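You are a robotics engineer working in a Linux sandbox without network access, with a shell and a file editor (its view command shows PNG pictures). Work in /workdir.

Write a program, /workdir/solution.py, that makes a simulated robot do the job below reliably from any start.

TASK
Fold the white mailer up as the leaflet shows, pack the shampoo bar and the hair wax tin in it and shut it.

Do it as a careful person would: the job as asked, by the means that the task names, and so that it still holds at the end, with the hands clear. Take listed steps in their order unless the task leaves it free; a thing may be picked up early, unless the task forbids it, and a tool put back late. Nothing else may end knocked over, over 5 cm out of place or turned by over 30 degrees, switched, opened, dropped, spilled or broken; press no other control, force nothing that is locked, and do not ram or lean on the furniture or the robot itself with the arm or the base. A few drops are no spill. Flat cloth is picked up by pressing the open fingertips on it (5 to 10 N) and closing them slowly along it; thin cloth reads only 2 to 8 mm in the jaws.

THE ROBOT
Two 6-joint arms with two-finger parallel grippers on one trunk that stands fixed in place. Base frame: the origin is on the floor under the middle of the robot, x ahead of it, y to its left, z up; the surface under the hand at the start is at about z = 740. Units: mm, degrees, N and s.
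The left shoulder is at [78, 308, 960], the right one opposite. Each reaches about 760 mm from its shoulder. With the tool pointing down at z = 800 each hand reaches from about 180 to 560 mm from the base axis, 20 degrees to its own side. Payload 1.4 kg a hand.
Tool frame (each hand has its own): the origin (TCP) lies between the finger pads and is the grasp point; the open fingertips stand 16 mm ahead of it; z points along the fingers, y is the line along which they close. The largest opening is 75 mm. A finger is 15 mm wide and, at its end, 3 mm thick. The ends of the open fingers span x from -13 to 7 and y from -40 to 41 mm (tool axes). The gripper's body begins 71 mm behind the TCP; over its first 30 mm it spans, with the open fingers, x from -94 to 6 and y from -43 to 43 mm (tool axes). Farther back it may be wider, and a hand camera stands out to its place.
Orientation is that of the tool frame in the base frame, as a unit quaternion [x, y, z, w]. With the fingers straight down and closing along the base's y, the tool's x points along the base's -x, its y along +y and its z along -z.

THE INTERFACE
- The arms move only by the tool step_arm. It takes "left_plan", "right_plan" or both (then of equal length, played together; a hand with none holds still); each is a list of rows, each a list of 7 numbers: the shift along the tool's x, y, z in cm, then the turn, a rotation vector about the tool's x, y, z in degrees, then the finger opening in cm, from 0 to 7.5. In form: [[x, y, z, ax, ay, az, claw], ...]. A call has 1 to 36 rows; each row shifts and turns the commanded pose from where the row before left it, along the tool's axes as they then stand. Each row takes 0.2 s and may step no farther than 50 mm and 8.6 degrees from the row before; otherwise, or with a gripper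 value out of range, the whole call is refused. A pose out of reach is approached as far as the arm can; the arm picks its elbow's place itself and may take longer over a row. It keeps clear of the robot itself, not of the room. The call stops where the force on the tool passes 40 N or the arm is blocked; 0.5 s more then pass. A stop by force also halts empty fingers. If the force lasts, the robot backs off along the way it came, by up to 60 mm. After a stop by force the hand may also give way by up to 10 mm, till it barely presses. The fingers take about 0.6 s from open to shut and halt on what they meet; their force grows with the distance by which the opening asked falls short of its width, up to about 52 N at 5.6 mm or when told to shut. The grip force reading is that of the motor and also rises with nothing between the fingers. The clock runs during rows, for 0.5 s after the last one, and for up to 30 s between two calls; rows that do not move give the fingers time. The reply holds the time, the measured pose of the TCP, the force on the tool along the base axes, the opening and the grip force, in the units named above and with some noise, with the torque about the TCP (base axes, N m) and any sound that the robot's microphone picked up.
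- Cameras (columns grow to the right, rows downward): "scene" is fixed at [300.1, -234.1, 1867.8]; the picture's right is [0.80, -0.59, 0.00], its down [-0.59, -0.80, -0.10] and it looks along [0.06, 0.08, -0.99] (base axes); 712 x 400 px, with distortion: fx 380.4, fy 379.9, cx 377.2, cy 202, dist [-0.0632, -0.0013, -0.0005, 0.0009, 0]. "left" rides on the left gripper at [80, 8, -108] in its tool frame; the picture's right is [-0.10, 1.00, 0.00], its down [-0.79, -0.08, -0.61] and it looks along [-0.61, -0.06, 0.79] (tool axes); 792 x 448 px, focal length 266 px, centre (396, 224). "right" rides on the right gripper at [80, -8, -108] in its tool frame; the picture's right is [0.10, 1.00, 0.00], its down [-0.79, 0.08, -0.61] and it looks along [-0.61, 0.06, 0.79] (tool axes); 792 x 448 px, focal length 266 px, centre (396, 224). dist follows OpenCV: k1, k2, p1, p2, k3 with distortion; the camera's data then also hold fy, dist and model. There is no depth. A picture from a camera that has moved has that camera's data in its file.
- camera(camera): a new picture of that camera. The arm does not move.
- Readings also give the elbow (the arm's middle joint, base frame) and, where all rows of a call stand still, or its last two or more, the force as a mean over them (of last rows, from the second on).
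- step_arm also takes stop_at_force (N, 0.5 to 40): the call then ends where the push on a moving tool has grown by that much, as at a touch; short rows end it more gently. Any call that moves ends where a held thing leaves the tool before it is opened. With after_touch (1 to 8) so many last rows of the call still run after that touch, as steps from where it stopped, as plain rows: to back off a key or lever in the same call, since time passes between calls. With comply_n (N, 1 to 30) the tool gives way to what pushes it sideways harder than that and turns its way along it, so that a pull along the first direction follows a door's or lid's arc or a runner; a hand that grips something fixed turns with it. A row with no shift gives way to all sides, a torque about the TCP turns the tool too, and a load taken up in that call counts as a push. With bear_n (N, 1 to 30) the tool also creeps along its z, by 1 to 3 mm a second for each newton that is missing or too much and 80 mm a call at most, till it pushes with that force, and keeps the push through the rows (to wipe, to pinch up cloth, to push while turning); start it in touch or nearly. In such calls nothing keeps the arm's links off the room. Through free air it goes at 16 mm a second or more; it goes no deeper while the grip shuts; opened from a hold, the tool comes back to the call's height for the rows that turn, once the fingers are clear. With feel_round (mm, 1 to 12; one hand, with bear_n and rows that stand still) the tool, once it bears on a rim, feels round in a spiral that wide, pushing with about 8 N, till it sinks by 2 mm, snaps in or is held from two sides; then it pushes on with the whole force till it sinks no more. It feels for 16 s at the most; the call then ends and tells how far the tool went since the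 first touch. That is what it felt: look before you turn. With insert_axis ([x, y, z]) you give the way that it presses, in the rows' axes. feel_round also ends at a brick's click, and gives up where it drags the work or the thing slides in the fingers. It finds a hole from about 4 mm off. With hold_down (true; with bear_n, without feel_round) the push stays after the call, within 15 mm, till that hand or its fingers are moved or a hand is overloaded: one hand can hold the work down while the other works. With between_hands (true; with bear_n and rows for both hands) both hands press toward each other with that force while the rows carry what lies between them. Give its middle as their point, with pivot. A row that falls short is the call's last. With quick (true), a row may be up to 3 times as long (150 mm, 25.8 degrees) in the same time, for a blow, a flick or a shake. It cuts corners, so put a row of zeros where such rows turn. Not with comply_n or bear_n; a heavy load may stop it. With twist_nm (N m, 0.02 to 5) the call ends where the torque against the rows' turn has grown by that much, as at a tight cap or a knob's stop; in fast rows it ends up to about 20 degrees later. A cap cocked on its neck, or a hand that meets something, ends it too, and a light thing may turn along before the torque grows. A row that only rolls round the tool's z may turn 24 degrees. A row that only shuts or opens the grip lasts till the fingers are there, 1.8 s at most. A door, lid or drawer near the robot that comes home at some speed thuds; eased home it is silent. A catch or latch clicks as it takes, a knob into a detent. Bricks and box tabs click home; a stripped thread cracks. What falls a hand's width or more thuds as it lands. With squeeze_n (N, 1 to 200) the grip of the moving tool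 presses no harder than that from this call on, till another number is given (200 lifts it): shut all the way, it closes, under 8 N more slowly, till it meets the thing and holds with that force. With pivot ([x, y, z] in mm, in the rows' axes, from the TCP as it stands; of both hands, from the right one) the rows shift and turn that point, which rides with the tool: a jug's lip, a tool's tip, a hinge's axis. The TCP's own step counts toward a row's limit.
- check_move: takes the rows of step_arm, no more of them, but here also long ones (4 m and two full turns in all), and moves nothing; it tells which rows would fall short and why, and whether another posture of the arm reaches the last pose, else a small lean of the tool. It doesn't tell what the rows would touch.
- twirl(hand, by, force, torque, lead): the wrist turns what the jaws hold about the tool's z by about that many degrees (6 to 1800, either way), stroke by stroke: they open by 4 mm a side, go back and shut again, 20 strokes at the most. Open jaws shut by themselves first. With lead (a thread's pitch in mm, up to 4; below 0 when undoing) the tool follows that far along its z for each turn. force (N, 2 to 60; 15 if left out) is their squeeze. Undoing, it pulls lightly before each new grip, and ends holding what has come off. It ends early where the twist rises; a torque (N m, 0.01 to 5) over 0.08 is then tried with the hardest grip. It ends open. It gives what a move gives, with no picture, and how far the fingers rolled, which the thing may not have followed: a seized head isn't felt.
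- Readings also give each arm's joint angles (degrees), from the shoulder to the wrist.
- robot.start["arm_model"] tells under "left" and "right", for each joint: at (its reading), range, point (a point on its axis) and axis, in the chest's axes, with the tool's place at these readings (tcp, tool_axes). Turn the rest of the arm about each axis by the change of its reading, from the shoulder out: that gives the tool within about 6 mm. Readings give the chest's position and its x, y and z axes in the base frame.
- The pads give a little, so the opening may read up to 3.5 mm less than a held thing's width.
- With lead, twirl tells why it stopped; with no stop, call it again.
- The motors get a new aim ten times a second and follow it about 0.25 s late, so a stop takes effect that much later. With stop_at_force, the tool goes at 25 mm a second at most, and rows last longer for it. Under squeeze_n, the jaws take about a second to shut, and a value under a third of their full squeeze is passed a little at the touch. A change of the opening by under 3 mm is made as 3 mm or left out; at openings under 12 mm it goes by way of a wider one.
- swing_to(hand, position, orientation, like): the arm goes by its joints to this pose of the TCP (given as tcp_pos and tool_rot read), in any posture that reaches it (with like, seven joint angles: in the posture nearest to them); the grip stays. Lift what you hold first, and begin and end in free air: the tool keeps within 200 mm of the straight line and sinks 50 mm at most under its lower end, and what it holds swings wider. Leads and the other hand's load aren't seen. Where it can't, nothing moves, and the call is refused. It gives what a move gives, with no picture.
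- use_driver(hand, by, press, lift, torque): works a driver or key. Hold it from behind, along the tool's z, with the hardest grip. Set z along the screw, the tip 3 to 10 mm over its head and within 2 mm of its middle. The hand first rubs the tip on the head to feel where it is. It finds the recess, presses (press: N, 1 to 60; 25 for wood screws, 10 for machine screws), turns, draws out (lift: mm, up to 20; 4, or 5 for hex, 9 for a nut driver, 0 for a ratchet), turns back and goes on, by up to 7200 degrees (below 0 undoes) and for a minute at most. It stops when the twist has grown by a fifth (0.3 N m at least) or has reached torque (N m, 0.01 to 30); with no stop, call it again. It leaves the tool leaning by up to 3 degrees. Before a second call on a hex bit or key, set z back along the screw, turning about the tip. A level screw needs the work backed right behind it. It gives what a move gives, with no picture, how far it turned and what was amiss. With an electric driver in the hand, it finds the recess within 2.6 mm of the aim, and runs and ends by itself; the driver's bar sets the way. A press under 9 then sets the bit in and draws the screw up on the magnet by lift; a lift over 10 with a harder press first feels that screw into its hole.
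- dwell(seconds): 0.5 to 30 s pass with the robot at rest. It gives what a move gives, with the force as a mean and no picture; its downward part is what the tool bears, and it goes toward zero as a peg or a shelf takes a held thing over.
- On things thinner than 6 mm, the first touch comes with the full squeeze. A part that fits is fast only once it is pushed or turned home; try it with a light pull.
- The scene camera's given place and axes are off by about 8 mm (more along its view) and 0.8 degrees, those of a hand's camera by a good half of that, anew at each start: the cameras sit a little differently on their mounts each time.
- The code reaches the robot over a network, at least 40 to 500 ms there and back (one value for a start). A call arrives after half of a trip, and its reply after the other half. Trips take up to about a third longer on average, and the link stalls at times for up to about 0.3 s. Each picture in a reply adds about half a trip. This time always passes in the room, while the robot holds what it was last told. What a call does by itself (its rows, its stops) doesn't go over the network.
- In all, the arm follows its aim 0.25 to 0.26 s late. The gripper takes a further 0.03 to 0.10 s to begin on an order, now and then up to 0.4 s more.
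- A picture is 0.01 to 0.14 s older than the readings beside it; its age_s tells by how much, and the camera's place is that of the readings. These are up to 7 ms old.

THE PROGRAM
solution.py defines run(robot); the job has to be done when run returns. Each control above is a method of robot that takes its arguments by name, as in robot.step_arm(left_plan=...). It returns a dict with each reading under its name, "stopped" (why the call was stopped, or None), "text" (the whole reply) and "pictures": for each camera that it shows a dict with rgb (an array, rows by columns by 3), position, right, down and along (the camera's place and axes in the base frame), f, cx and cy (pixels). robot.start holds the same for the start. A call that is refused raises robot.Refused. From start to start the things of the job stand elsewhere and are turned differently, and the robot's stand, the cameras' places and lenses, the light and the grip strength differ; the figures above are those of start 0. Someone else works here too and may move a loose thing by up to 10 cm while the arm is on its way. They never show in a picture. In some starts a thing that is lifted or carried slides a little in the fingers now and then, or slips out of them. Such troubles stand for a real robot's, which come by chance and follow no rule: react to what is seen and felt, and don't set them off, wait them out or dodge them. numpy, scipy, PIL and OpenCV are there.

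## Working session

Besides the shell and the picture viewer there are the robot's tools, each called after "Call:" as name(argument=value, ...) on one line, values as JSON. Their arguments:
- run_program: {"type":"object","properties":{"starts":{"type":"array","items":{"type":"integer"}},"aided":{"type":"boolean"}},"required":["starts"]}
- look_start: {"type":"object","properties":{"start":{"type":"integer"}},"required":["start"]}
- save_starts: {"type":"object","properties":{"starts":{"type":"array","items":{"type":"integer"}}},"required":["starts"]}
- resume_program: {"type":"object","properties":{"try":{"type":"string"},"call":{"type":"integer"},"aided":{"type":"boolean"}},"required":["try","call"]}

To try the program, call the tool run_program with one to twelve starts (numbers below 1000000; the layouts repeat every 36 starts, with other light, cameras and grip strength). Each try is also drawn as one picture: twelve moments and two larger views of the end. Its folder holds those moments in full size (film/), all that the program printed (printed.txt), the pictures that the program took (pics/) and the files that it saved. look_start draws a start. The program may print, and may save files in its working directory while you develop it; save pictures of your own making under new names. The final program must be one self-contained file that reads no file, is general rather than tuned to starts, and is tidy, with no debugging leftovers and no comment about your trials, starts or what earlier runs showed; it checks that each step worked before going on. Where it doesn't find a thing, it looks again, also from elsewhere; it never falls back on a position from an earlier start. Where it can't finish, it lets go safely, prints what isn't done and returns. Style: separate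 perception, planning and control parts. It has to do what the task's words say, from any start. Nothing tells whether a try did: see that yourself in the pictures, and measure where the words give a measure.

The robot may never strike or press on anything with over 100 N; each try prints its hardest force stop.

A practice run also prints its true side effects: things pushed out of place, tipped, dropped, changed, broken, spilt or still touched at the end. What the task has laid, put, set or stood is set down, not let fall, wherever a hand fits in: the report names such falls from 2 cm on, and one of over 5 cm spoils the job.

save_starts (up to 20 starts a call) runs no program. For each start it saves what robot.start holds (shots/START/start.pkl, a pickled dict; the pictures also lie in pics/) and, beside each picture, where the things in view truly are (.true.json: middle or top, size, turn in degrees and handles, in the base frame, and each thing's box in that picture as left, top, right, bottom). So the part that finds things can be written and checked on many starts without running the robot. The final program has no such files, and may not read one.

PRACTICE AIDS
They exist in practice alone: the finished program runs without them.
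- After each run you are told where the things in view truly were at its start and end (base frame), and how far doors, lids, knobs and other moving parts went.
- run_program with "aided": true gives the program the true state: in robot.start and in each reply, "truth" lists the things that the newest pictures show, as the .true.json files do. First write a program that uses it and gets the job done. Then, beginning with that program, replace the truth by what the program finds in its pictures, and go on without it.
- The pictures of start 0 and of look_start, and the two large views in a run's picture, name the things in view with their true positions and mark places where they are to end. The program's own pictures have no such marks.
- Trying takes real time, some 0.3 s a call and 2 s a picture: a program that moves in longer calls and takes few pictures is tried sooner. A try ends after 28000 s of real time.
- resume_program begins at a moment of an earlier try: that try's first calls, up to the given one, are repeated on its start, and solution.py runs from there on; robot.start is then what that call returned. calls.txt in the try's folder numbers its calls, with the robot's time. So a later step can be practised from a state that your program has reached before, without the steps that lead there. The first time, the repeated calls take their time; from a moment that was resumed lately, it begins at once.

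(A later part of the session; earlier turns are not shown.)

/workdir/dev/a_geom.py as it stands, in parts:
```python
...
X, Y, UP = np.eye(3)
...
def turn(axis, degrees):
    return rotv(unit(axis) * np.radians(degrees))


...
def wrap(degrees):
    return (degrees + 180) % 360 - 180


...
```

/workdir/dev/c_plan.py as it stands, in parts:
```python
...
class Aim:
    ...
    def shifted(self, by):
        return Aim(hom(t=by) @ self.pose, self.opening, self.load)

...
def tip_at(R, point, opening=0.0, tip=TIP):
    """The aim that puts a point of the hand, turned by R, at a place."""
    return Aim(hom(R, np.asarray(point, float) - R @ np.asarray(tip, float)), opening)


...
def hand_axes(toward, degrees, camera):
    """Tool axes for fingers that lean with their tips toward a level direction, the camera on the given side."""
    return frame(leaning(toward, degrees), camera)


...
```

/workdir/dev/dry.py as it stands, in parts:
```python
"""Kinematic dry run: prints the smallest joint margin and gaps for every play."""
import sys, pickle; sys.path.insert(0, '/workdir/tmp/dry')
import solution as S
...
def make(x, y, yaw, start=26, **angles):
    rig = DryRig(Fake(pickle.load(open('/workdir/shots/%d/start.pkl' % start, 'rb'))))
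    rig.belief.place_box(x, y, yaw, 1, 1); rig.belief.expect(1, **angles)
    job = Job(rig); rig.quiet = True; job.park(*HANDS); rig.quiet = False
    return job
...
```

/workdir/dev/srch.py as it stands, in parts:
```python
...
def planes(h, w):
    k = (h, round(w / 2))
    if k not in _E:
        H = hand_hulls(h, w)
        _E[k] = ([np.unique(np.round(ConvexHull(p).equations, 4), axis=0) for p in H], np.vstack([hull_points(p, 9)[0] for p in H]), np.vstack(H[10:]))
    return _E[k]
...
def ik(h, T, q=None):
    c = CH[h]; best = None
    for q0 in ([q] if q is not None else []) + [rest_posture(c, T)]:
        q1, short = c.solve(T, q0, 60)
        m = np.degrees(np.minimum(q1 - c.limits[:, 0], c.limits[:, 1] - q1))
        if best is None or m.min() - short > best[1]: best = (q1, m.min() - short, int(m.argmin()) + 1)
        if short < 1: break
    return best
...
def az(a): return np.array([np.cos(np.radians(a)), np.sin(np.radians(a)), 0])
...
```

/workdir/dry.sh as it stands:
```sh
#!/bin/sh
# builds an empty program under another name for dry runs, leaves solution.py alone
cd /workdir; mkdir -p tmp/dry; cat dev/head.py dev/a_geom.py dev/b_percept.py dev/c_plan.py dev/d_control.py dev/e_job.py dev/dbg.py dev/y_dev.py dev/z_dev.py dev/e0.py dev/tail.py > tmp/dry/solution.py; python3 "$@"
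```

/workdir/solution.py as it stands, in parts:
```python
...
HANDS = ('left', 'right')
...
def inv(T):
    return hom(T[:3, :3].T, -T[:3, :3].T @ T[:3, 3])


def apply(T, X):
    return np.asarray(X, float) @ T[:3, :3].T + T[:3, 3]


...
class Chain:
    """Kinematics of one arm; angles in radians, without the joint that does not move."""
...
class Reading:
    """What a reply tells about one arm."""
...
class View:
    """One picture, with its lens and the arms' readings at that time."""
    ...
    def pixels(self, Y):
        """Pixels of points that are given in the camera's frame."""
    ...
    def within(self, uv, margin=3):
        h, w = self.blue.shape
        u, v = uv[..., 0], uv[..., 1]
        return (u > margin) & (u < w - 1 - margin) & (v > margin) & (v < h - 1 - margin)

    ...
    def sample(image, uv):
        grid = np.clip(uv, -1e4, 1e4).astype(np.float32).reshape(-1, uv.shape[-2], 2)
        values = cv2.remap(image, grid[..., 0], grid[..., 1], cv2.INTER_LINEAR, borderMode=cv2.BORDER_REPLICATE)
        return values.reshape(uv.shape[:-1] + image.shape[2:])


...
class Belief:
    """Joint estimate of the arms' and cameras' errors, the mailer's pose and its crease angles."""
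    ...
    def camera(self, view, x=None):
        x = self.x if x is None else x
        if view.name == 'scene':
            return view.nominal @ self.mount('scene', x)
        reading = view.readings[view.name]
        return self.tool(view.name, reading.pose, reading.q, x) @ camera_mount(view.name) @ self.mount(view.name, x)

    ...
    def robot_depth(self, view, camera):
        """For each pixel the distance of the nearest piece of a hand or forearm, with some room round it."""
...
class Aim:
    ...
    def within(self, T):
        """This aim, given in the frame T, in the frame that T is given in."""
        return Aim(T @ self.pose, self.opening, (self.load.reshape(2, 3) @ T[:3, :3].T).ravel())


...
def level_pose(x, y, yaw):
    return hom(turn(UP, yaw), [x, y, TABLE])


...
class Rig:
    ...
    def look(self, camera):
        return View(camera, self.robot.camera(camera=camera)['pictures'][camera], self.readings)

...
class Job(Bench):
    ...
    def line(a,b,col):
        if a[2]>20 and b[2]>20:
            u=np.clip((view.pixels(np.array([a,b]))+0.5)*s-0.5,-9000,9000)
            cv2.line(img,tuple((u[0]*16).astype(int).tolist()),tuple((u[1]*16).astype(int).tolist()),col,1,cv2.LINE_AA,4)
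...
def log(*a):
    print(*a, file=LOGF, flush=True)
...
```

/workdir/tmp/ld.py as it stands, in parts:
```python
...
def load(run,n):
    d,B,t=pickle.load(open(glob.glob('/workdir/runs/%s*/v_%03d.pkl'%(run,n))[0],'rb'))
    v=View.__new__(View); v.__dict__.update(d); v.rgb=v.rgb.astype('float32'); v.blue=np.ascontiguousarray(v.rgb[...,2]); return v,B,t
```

View /workdir/tmp/m0.jpg

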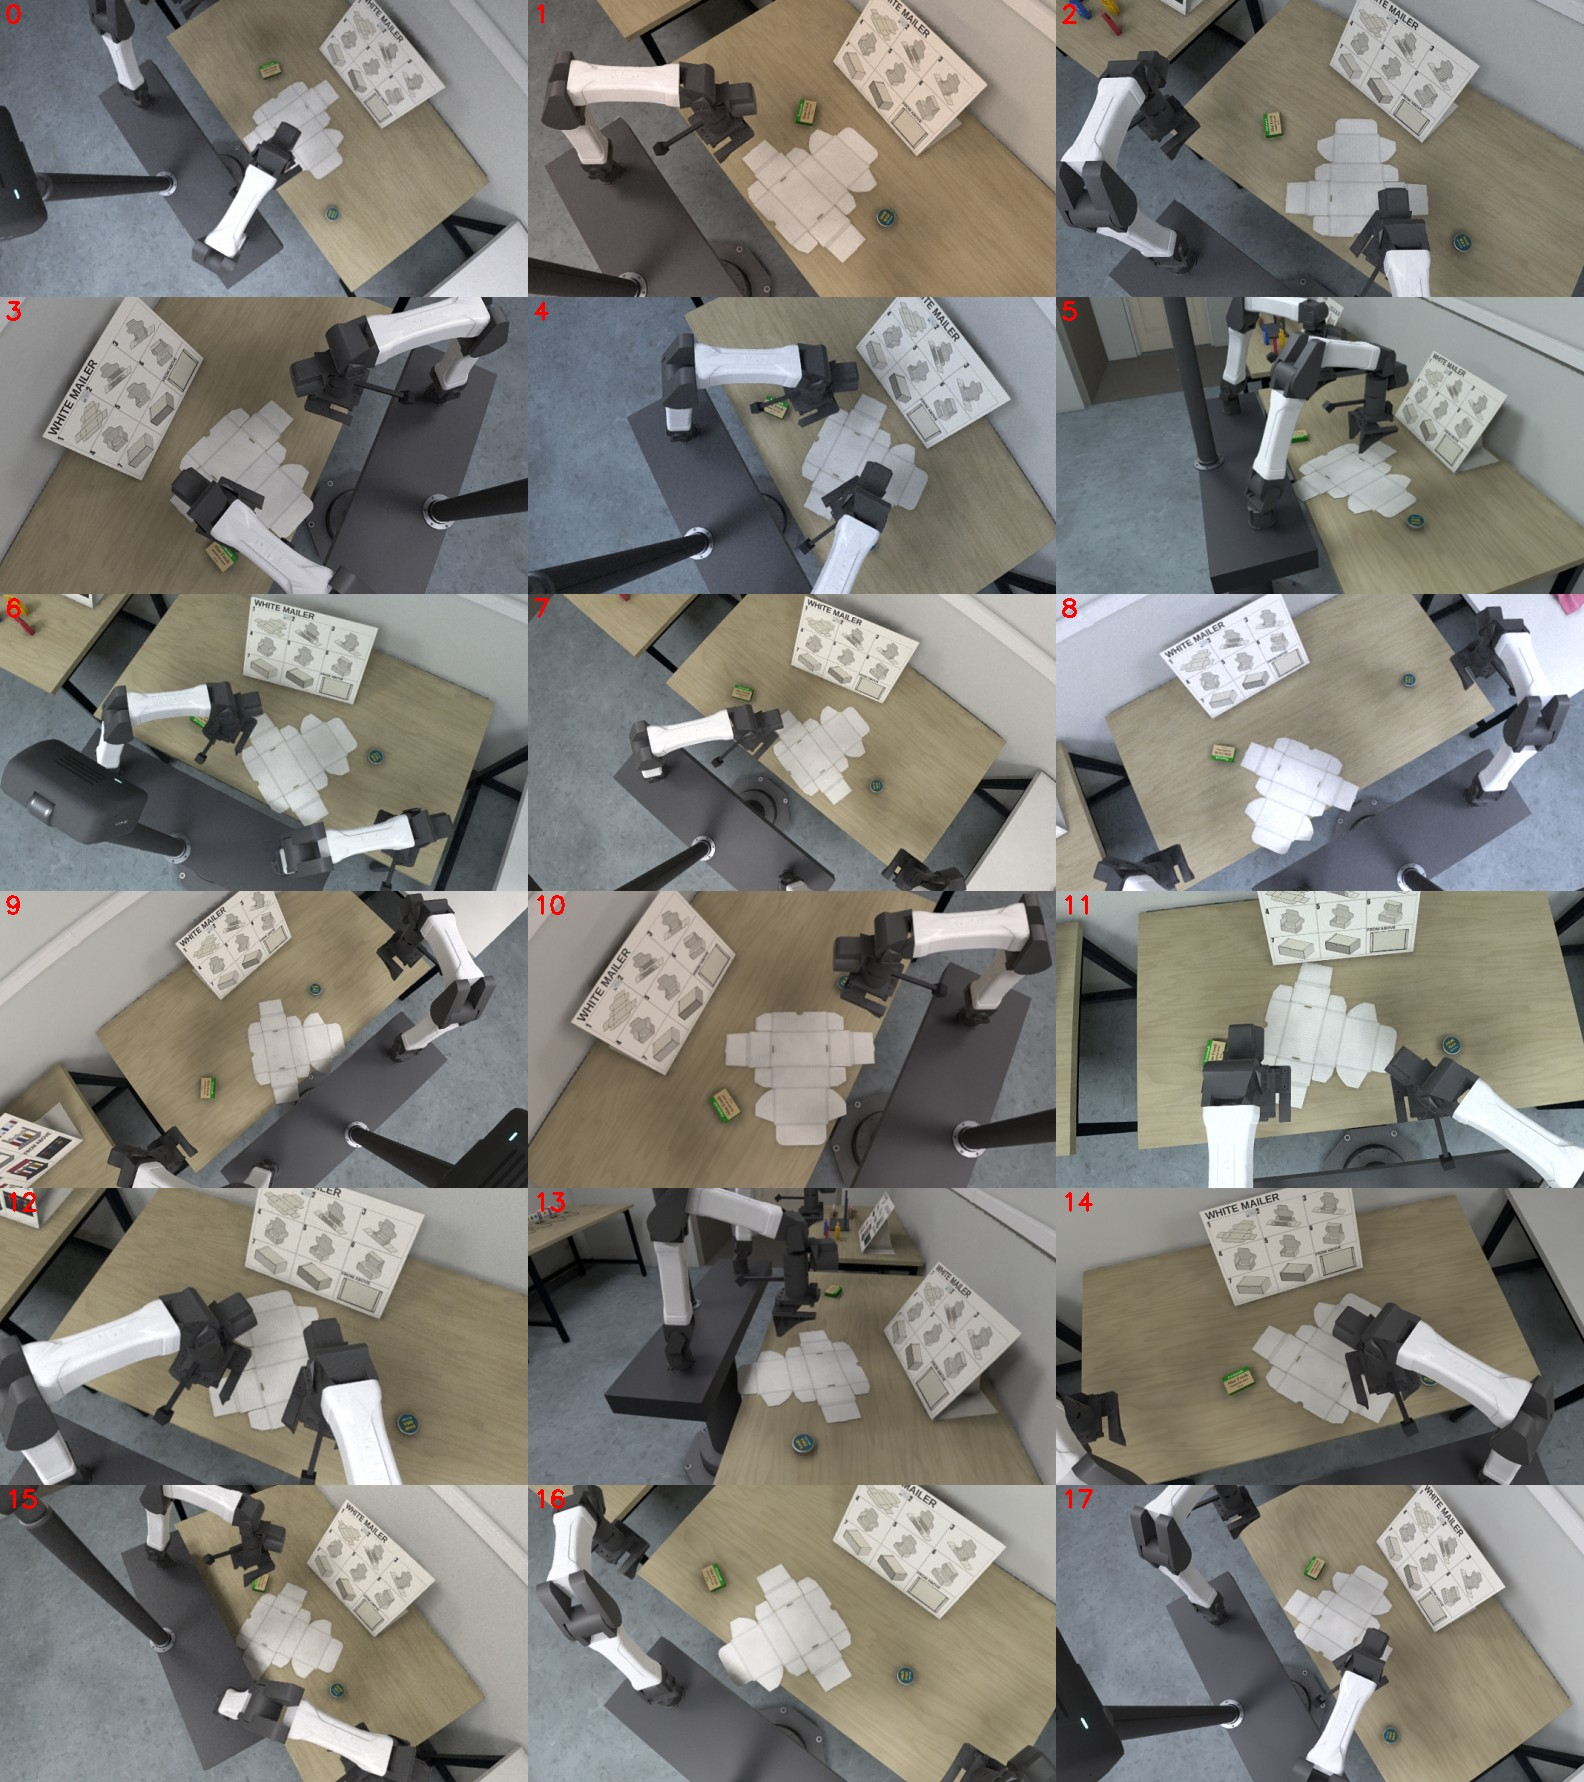

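View /workdir/tmp/m1.jpg

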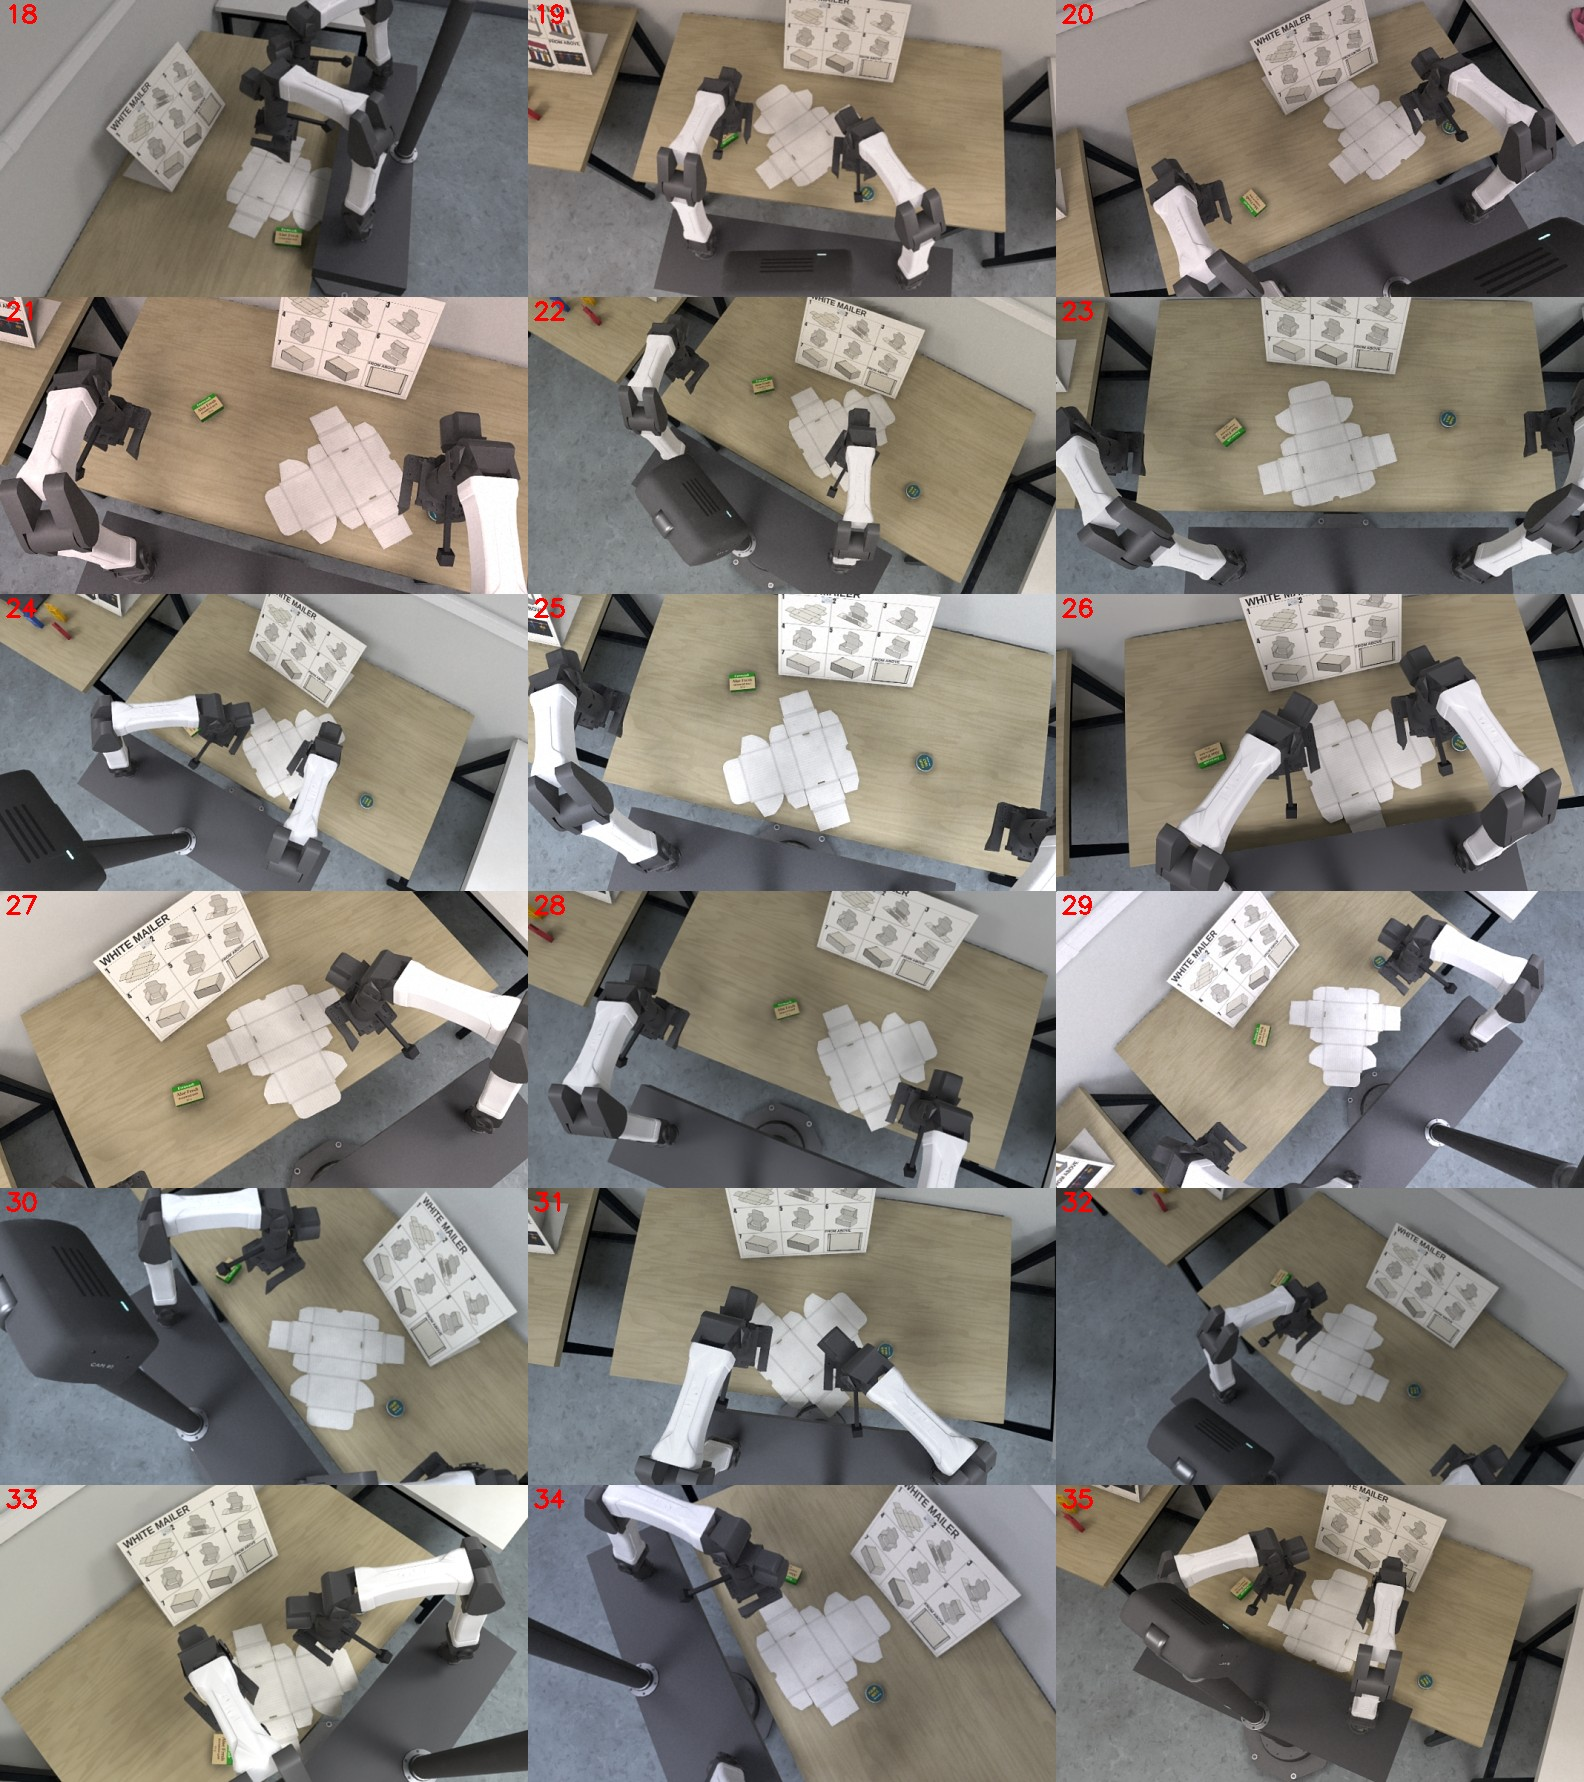

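```bash
cd /workdir && cat > tmp/r1.py <<'EOF'
import sys, pickle; sys.path.insert(0, '/workdir/tmp/dry')
from solution import *
ims=[]
xs=np.arange(950,50,-4.); ys=np.arange(700,-700,-4.)
G=np.stack([*np.meshgrid(xs,ys,indexing='ij'),np.full((len(xs),len(ys)),740.)],-1)
for s in range(36):
    st=pickle.load(open('/workdir/shots/%d/start.pkl'%s,'rb'))
    v=View('scene',st['pictures']['scene'],None)
    Yc=apply(inv(v.nominal),G); uv=v.pixels(Yc)
    im=(v.sample(v.rgb,uv)*v.within(uv,0)[...,None])[...,::-1].astype('uint8').copy()
    for x in (200,300,600,700): cv2.line(im,(0,int((950-x)/4)),(350,int((950-x)/4)),(0,0,255) if x in(200,600) else (255,0,0),1)
    cv2.line(im,(175,0),(175,225),(0,255,255),1)
    cv2.putText(im,str(s),(5,22),0,0.8,(0,0,255),2); ims.append(im)
cv2.imwrite('/workdir/tmp/m0.jpg',np.vstack([np.hstack(ims[i:i+5]+[ims[0]*0]*(5-len(ims[i:i+5]))) for i in range(0,36,5)]),[cv2.IMWRITE_JPEG_QUALITY,90])
EOF
./dry.sh tmp/r1.py
```

```text
(no output)
```

View /workdir/tmp/m0.jpg

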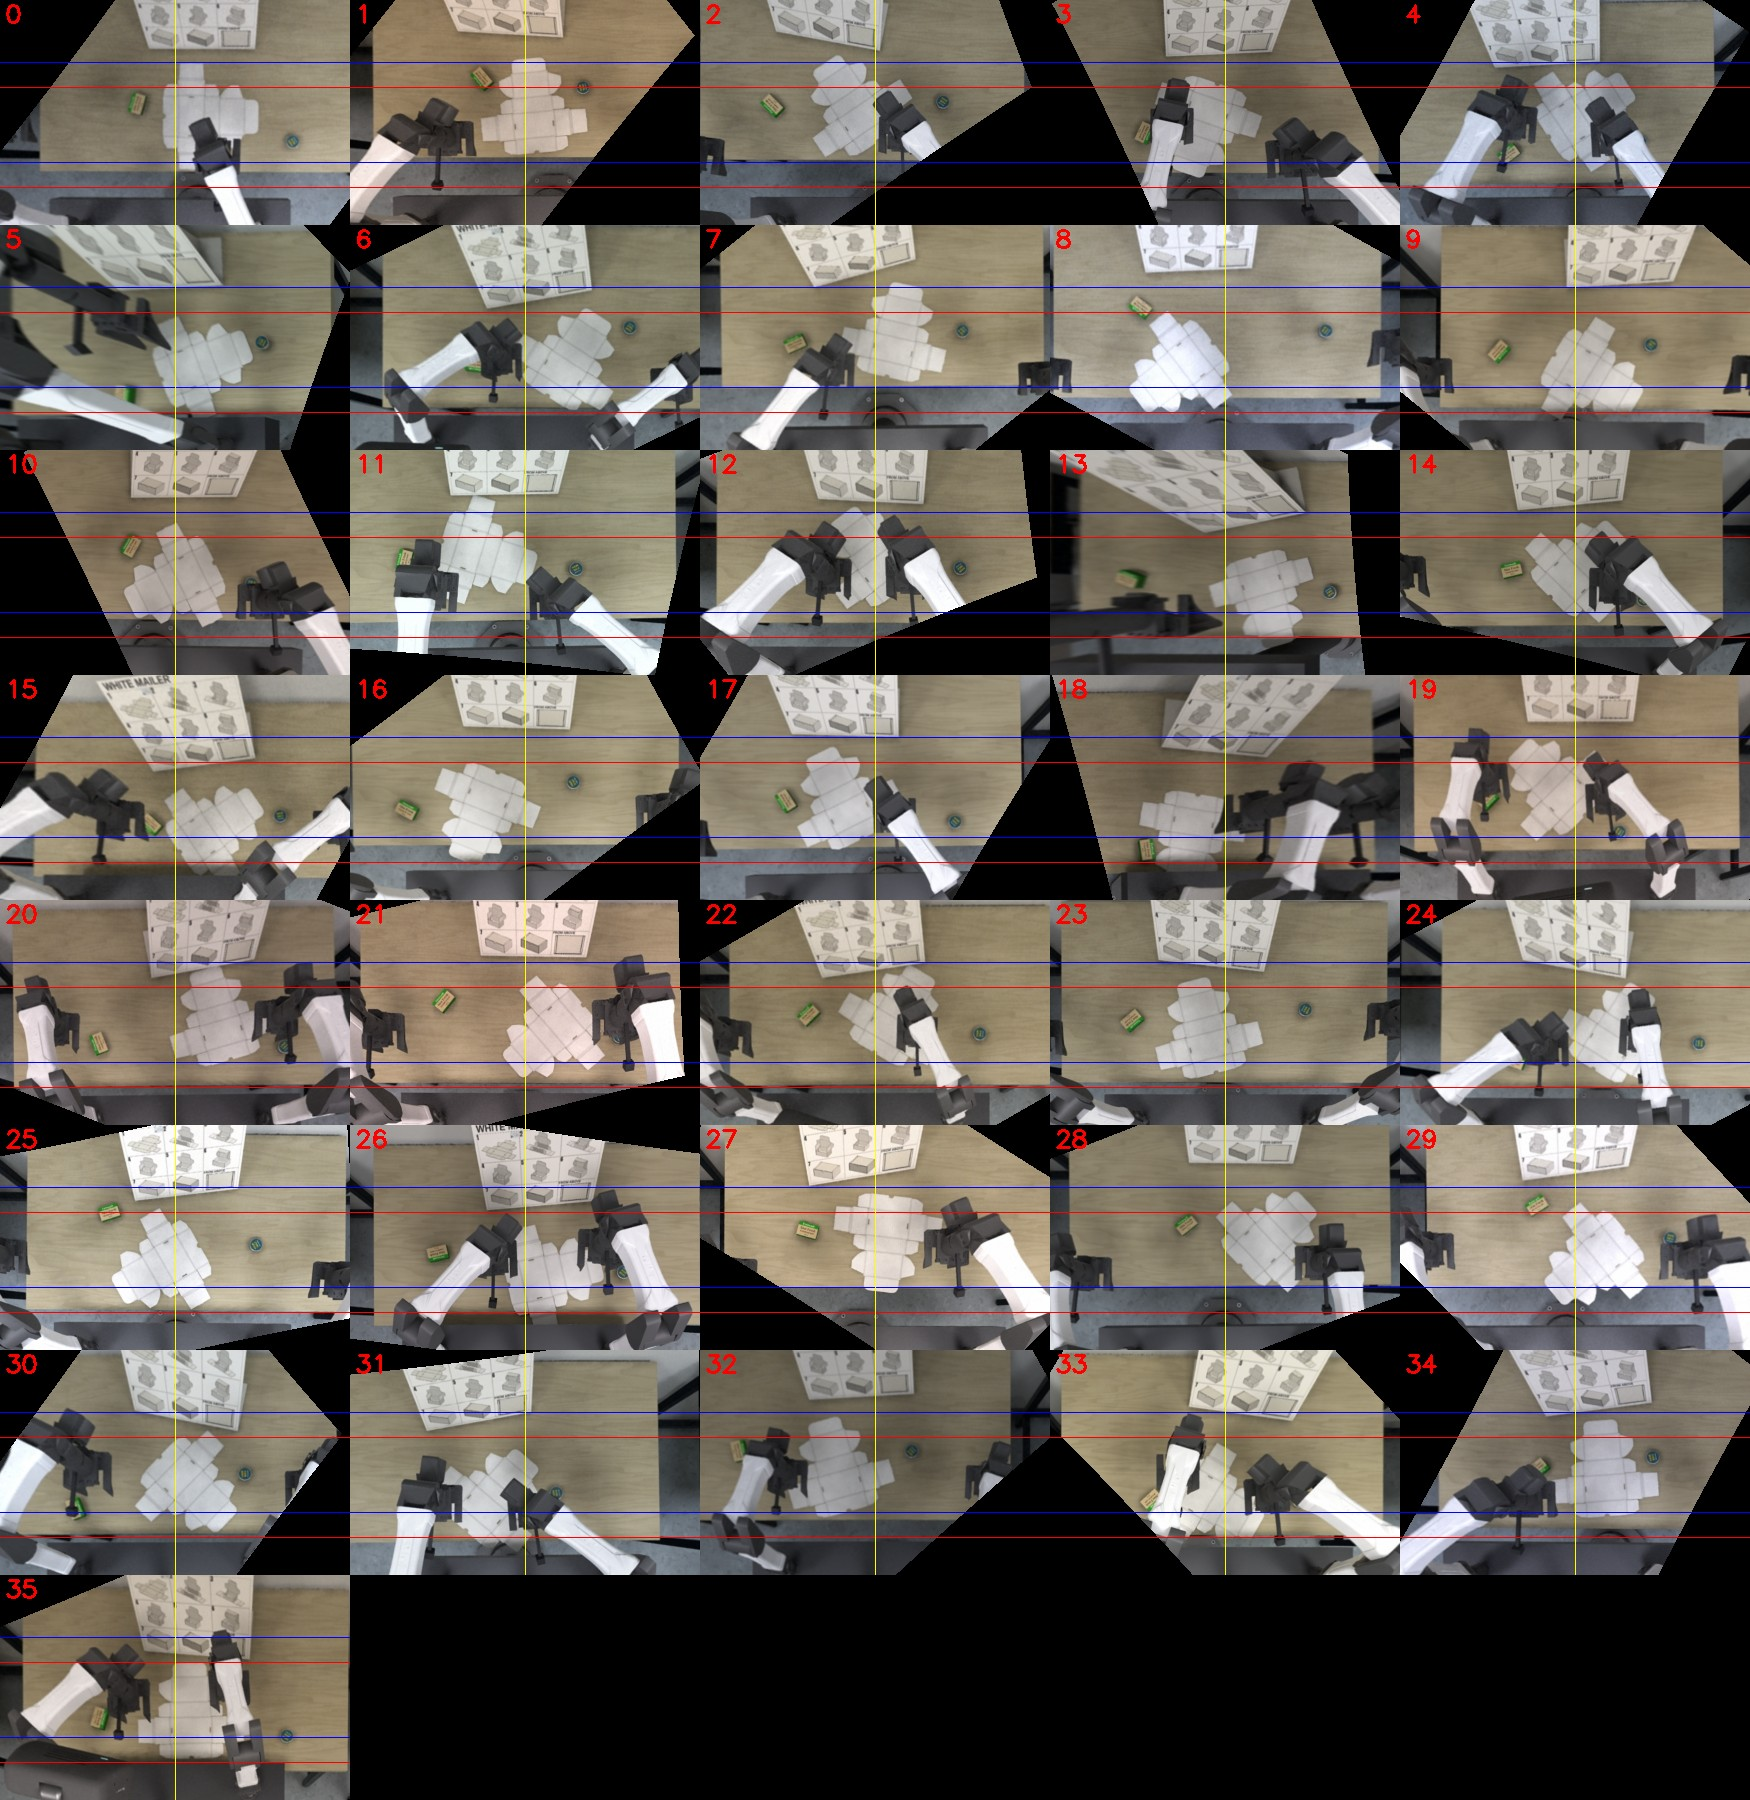

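```bash
cd /workdir && cat > tmp/r2.py <<'EOF'
exec(open('/workdir/dev/srch.py').read())
import json
T=[]
crops={'shampoo bar':[], 'hair wax tin':[]}
for s in range(36):
    row={}
    for cam in ('scene','left','right'):
        d=json.load(open('/workdir/shots/%d/pics/000_%s.true.json'%(s,cam)))
        for t in (d if isinstance(d,list) else d['things']):
            if t['name'] in crops:
                row[t['name']]=(*t['centre'][:2],t['yaw'])
                l,u,r,b=t['box']
                if cam!='scene' and r-l>35 and l>5 and u>5 and r<787 and b<443:
                    im=cv2.imread('/workdir/shots/%d/pics/000_%s.png'%(s,cam)); c=((l+r)//2,(u+b)//2); h=int(max(r-l,b-u)*0.7)
                    crops[t['name']].append(cv2.resize(cv2.getRectSubPix(im,(2*h,2*h),c),(176,176),interpolation=cv2.INTER_CUBIC)[::-1,::-1])
    T.append(row)
pickle.dump(T,open('/workdir/tmp/items.pkl','wb'))
ims=crops['shampoo bar'][:18]+crops['hair wax tin'][:18]
while len(ims)%9: ims.append(ims[0]*0)
cv2.imwrite('/workdir/tmp/a.png',np.vstack([np.hstack(ims[i:i+9]) for i in range(0,len(ims),9)]))
for s,row in enumerate(T):
    txt=[]
    for name,h in (('shampoo bar','left'),('hair wax tin','right')):
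        if name not in row: txt.append('?'); continue
        x,y,yaw=row[name]; best=[]
        for d in ((yaw,yaw+180) if h=='left' else range(0,360,20)):
            for lean in (-25,-12,0,15,30,42):
              for tilt in (0,10,-10):
                R=turn(az(d),tilt)@hand_axes(az(d),lean,-az(d)); a=tip_at(R,[x,y,747],75)
                ms=[]
                for up in (0,70):
                    P=a.shifted(up*UP).pose; q,m,j=ik(h,P); B=apply(P,planes(h,75)[1])
                    bm=np.linalg.norm(np.maximum(0,np.c_[B[:,0]-175,795-B[:,2],B[:,2]-925]),axis=1).min()
                    ms.append(min(m,bm-10))
                best.append((round(min(min(ms),25)-abs(tilt)/2),round(wrap(d)),lean,tilt))
                if min(ms)>25 : break
              if best[-1][0]>=25: break
            if best[-1][0]>=25: break
        txt.append('%s r=%.0f %s'%(row[name],np.hypot(x-60,abs(y)-300),max(best)))
    print(s,*txt)
EOF
time ./dry.sh tmp/r2.py
```

```text
Traceback (most recent call last):
  File "/workdir/tmp/r2.py", line 12, in <module>
    l,u,r,b=t['box']
            ~^^^^^^^
KeyError: 'box'

real	0m1.077s
user	0m0.793s
sys	0m0.121s
```

View /workdir/tmp/a.png

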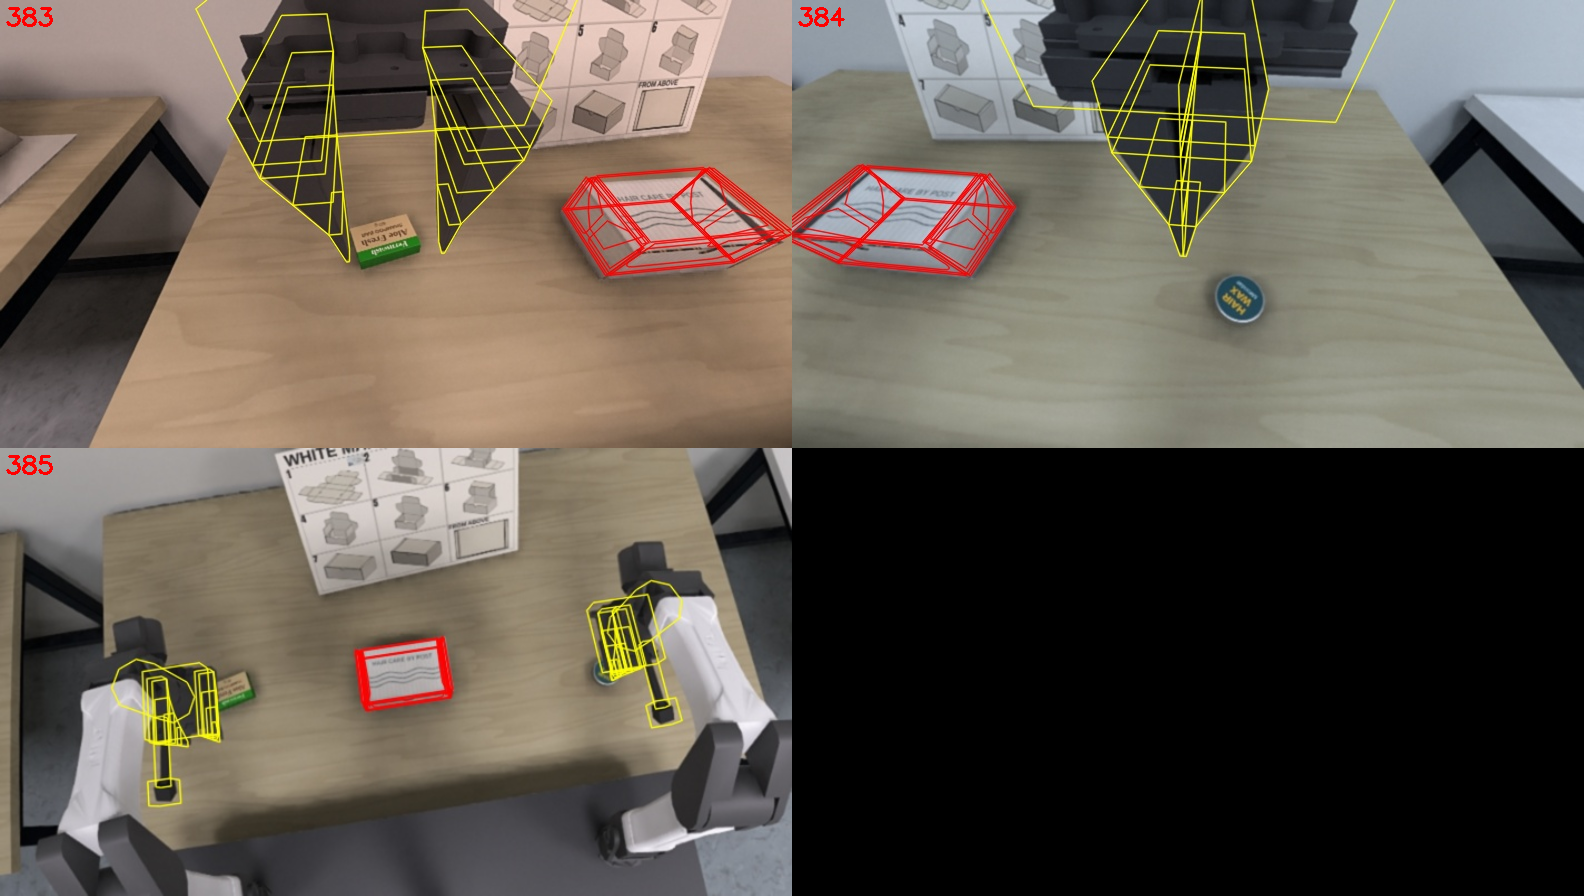

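```bash
cd /workdir && sed -i "s/l,u,r,b=t\['box'\]/l,u,r,b=t.get('box',(0,0,0,0))/" tmp/r2.py && time ./dry.sh tmp/r2.py
```

```text
0 (527.0, 154.0, -16.0) r=489 (25, -16, 15, 0) (380.0, -459.0, 34.0) r=357 (25, 0, 0, 0)
1 (620.0, 158.0, 40.0) r=578 (25, 40, 42, 0) (585.0, -242.0, 14.0) r=528 (25, 0, 30, 0)
2 (521.0, 404.0, 46.0) r=473 (25, 46, 15, 0) (539.0, -269.0, -123.0) r=480 (25, 0, 15, 0)
3 (416.0, 330.0, 156.0) r=357 (25, -24, 0, 0) (341.0, -192.0, -88.0) r=301 (25, 0, -12, 0)
4 (330.0, 271.0, -54.0) r=272 (25, -54, -12, 0) (370.0, -248.0, -161.0) r=314 (25, 0, -12, 0)
5 (275.0, 219.0, 174.0) r=230 (22, -6, -25, 0) (477.0, -337.0, 152.0) r=419 (25, 0, 0, 0)
6 (374.0, 177.0, 83.0) r=337 (25, 83, -25, 0) (523.0, -425.0, 58.0) r=480 (25, 0, 15, 0)
7 (485.0, 300.0, -66.0) r=425 (25, -66, 0, 0) (530.0, -364.0, 44.0) r=474 (25, 0, 15, 0)
8 (612.0, 349.0, 52.0) r=554 (25, 52, 30, 0) (521.0, -376.0, -35.0) r=467 (25, 0, 15, 0)
9 (430.0, 312.0, 139.0) r=370 (25, -41, 0, 0) (461.0, -280.0, -127.0) r=401 (25, 0, 0, 0)
10 (548.0, 186.0, -29.0) r=501 (25, -29, 15, 0) (406.0, -292.0, 165.0) r=346 (25, 0, 0, 0)
11 (499.0, 467.0, -15.0) r=470 (25, -15, 15, 0) (456.0, -199.0, -65.0) r=409 (25, 0, 0, 0)
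12 (516.0, 260.0, 57.0) r=458 (25, 57, 15, 0) (473.0, -325.0, 128.0) r=414 (25, 0, 0, 0)
13 (445.0, 366.0, -110.0) r=391 (25, 70, 0, 0) (395.0, -441.0, 124.0) r=363 (25, 0, 0, 0)
14 (478.0, 245.0, -77.0) r=422 (25, -77, 0, 0) (357.0, -276.0, 55.0) r=298 (25, 0, -12, 0)
15 (371.0, 112.0, 48.0) r=363 (25, 48, -25, 0) (407.0, -410.0, -80.0) r=364 (25, 0, 0, 0)
16 (398.0, 476.0, -118.0) r=381 (25, 62, 0, 0) (503.0, -181.0, 30.0) r=459 (25, 0, 15, 0)
17 (445.0, 332.0, 31.0) r=386 (25, 31, 0, 0) (354.0, -328.0, -134.0) r=295 (25, 0, -12, 0)
18 (252.0, 315.0, -173.0) r=193 (23, 7, -25, 0) (348.0, -280.0, -12.0) r=289 (25, 0, -12, 0)
19 (458.0, 350.0, 136.0) r=401 (25, -44, 0, 0) (323.0, -170.0, -32.0) r=293 (25, 0, -12, 0)
20 (380.0, 303.0, 21.0) r=320 (25, 21, -12, 0) (358.0, -434.0, -47.0) r=327 (25, 0, 0, 0)
21 (531.0, 314.0, -39.0) r=471 (25, -39, 15, 0) (394.0, -381.0, -144.0) r=344 (25, 0, 0, 0)
22 (490.0, 274.0, -46.0) r=431 (25, -46, 0, 0) (410.0, -412.0, -7.0) r=367 (25, 0, 0, 0)
23 (451.0, 364.0, 131.0) r=396 (25, -49, 0, 0) (496.0, -317.0, 152.0) r=436 (25, 0, 15, 0)
24 (313.0, 245.0, -110.0) r=259 (25, -110, -25, 0) (385.0, -490.0, 175.0) r=376 (25, 0, 0, 0)
25 (601.0, 261.0, -72.0) r=542 (25, -72, 42, 0) (477.0, -329.0, 31.0) r=418 (25, 0, 0, 0)
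26 (443.0, 338.0, 104.0) r=385 (25, 104, -25, 0) (366.0, -389.0, 51.0) r=319 (25, 0, -12, 0)
27 (530.0, 269.0, -105.0) r=471 (25, -105, -25, 0) (461.0, -325.0, 76.0) r=402 (25, 0, 0, 0)
28 (556.0, 131.0, -52.0) r=524 (25, -52, 30, 0) (411.0, -398.0, -79.0) r=364 (25, 0, 0, 0)
29 (628.0, 161.0, -59.0) r=585 (25, -59, 42, 0) (495.0, -358.0, -105.0) r=439 (25, 0, 15, 0)
30 (308.0, 391.0, -159.0) r=264 (25, 21, -12, 0) (443.0, -283.0, 4.0) r=383 (25, 0, 0, 0)
31 (404.0, 411.0, 132.0) r=361 (25, -48, -12, 0) (399.0, -132.0, 10.0) r=378 (25, 0, 0, 0)
32 (530.0, 534.0, -167.0) r=525 (25, 13, 30, 0) (529.0, -151.0, 48.0) r=492 (25, 0, 15, 0)
33 (346.0, 289.0, 132.0) r=286 (25, -48, -12, 0) (345.0, -296.0, 8.0) r=285 (25, 0, -12, 0)
34 (443.0, 149.0, 130.0) r=412 (25, -50, 0, 0) (492.0, -302.0, 14.0) r=432 (25, 0, 15, 0)
35 (358.0, 288.0, 164.0) r=298 (25, -16, -12, 0) (292.0, -452.0, 54.0) r=277 (25, 0, -12, 0)
real	0m14.047s
user	0m12.501s
sys	0m0.118s
```

View /workdir/tmp/a.png

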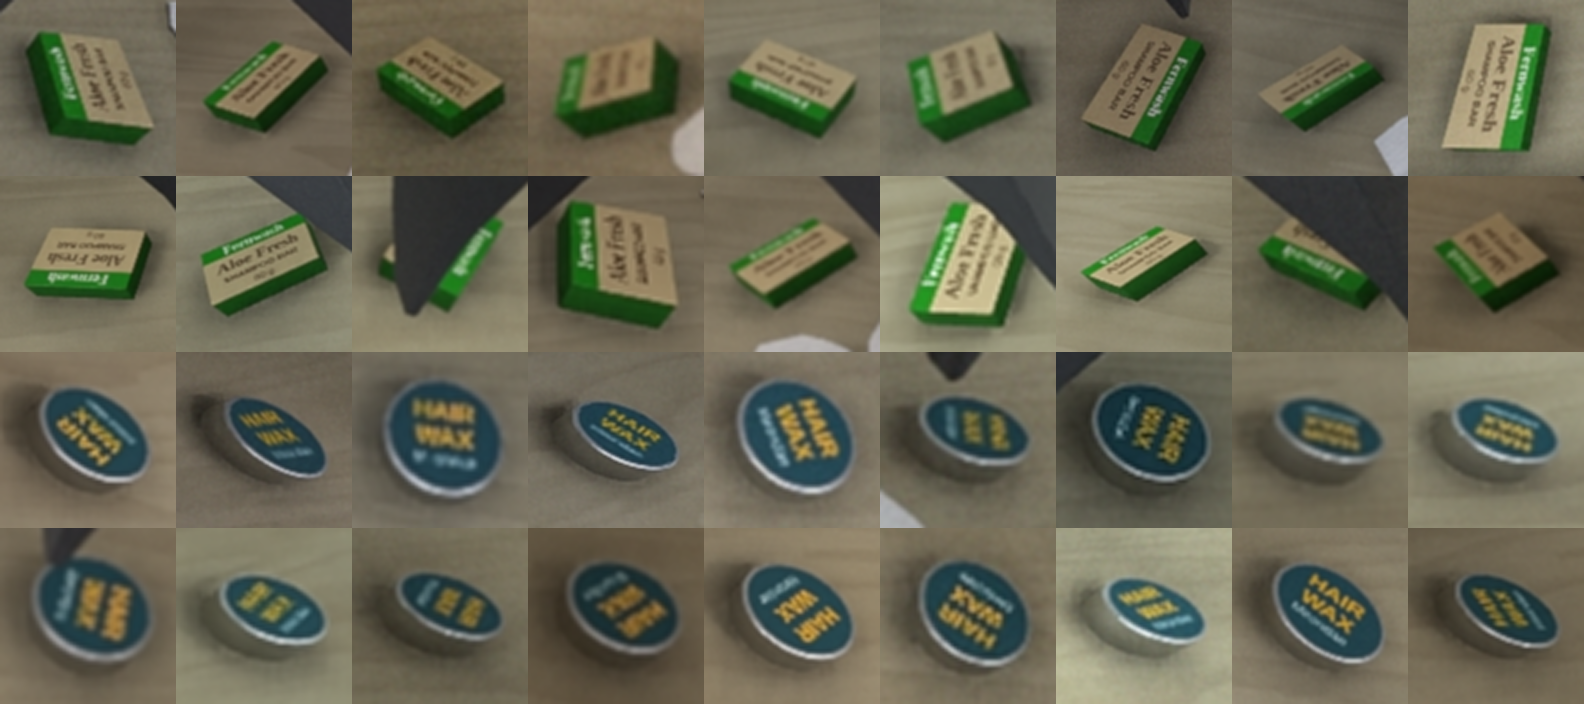

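```bash
cd /workdir && cat > tmp/r3.py <<'EOF'
import sys, pickle; sys.path.insert(0, '/workdir/tmp/dry')
from solution import *
np.set_printoptions(precision=2)
poses=np.load('/workdir/tmp/poses.npy'); IT=pickle.load(open('/workdir/tmp/items.pkl','rb'))
out={k:[] for k in ('wood','card','green','teal','floor')}
for s in range(36):
    st=pickle.load(open('/workdir/shots/%d/start.pkl'%s,'rb'))
    ch={h:Chain(st,h) for h in HANDS}; B=Belief(ch); rd={h:Reading(st,h) for h in HANDS}
    for cam in ('scene','left','right'):
        v=View(cam,st['pictures'][cam],rd); T=B.camera(v); hid=B.robot_depth(v,T)
        L=np.log(v.rgb+4); F=np.dstack([L[...,2]-L[...,0],L[...,1]-(L[...,0]+L[...,2])/2,L[...,1]]).astype(np.float32)
        def get(P):
            Yc=apply(inv(T),P); uv=v.pixels(Yc); k=v.within(uv)&(Yc[:,2]>30)&(v.sample(hid,uv)>1e5)
            return v.sample(F,uv)[k]
        g=np.mgrid[340:560:8,-480:480:8].reshape(2,-1).T; P=np.c_[g,np.full(len(g),740.)]
        M=level_pose(*poses[s][[0,1,-1]]); loc=apply(inv(M),P)[:,:2]
        w=get(P[np.linalg.norm(loc-[0,50],axis=1)>260])
        if len(w)<100: continue
        wood=np.median(w,0); out['wood'].append([*wood,*(np.percentile(w,90,0)-np.percentile(w,10,0))])
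        c=get(apply(M,np.c_[np.mgrid[-60:60:6,-70:200:6].reshape(2,-1).T,np.zeros(900)]))
        if len(c)>100: out['card'].append(np.median(c,0)-wood)
        x,y,_=IT[s]['shampoo bar']; d=np.mgrid[-70:70:2,-70:70:2].reshape(2,-1).T
        c=get(np.c_[d+[x,y],np.full(len(d),750.)])
        if len(c)>4500: c=c-wood; c=c[np.argsort(-c[:,1])[:250]]; out['green'].append(np.median(c,0))
        x,y,_=IT[s]['hair wax tin']; c=get(np.c_[d+[x,y],np.full(len(d),758.)])
        if len(c)>4500: c=c-wood; c=c[np.argsort(-c[:,0]+c[:,2])[:200]]; out['teal'].append(np.median(c,0))
        c=get(np.c_[np.full(50,100.),np.linspace(-400,400,50),np.full(50,740.)])
        if len(c)>10: out['floor'].append(np.median(c,0)-wood)
for k,v in out.items():
    print(k,len(v)); print(np.percentile(v,[0,5,50,95,100],0).T)
EOF
time ./dry.sh tmp/r3.py; python3 -c "
import numpy as np; print(np.load('/workdir/tmp/poses.npy')[:2])"
```

```text
wood 108
[[-0.42 -0.37 -0.27 -0.19 -0.13]
 [ 0.01  0.03  0.06  0.08  0.09]
 [ 4.55  4.63  4.85  5.07  5.18]
 [ 0.03  0.03  0.04  0.25  0.28]
 [ 0.01  0.01  0.02  0.07  0.09]
 [ 0.11  0.15  0.24  0.46  0.57]]
card 106
[[ 0.19  0.23  0.25  0.26  0.27]
 [-0.07 -0.07 -0.06 -0.06 -0.04]
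 [ 0.22  0.28  0.39  0.5   0.57]]
green 49
[[-0.04 -0.02  0.07  0.15  0.19]
 [ 0.48  0.51  0.93  1.08  1.13]
 [-0.97 -0.71 -0.23 -0.    0.05]]
teal 44
[[ 0.07  0.58  0.74  0.95  0.97]
 [ 0.01  0.08  0.13  0.17  0.18]
 [-0.65 -0.64 -0.54 -0.36 -0.25]]
floor 35
[[ 0.28  0.31  0.33  0.35  0.35]
 [-0.09 -0.09 -0.08 -0.08 -0.07]
 [-0.93 -0.83 -0.59 -0.46 -0.42]]
[[480.0560288  -57.93353728   3.13739468]
 [438.40384392 -45.74616613  -1.47969974]]
real	0m2.407s
user	0m1.841s
sys	0m0.230s
```

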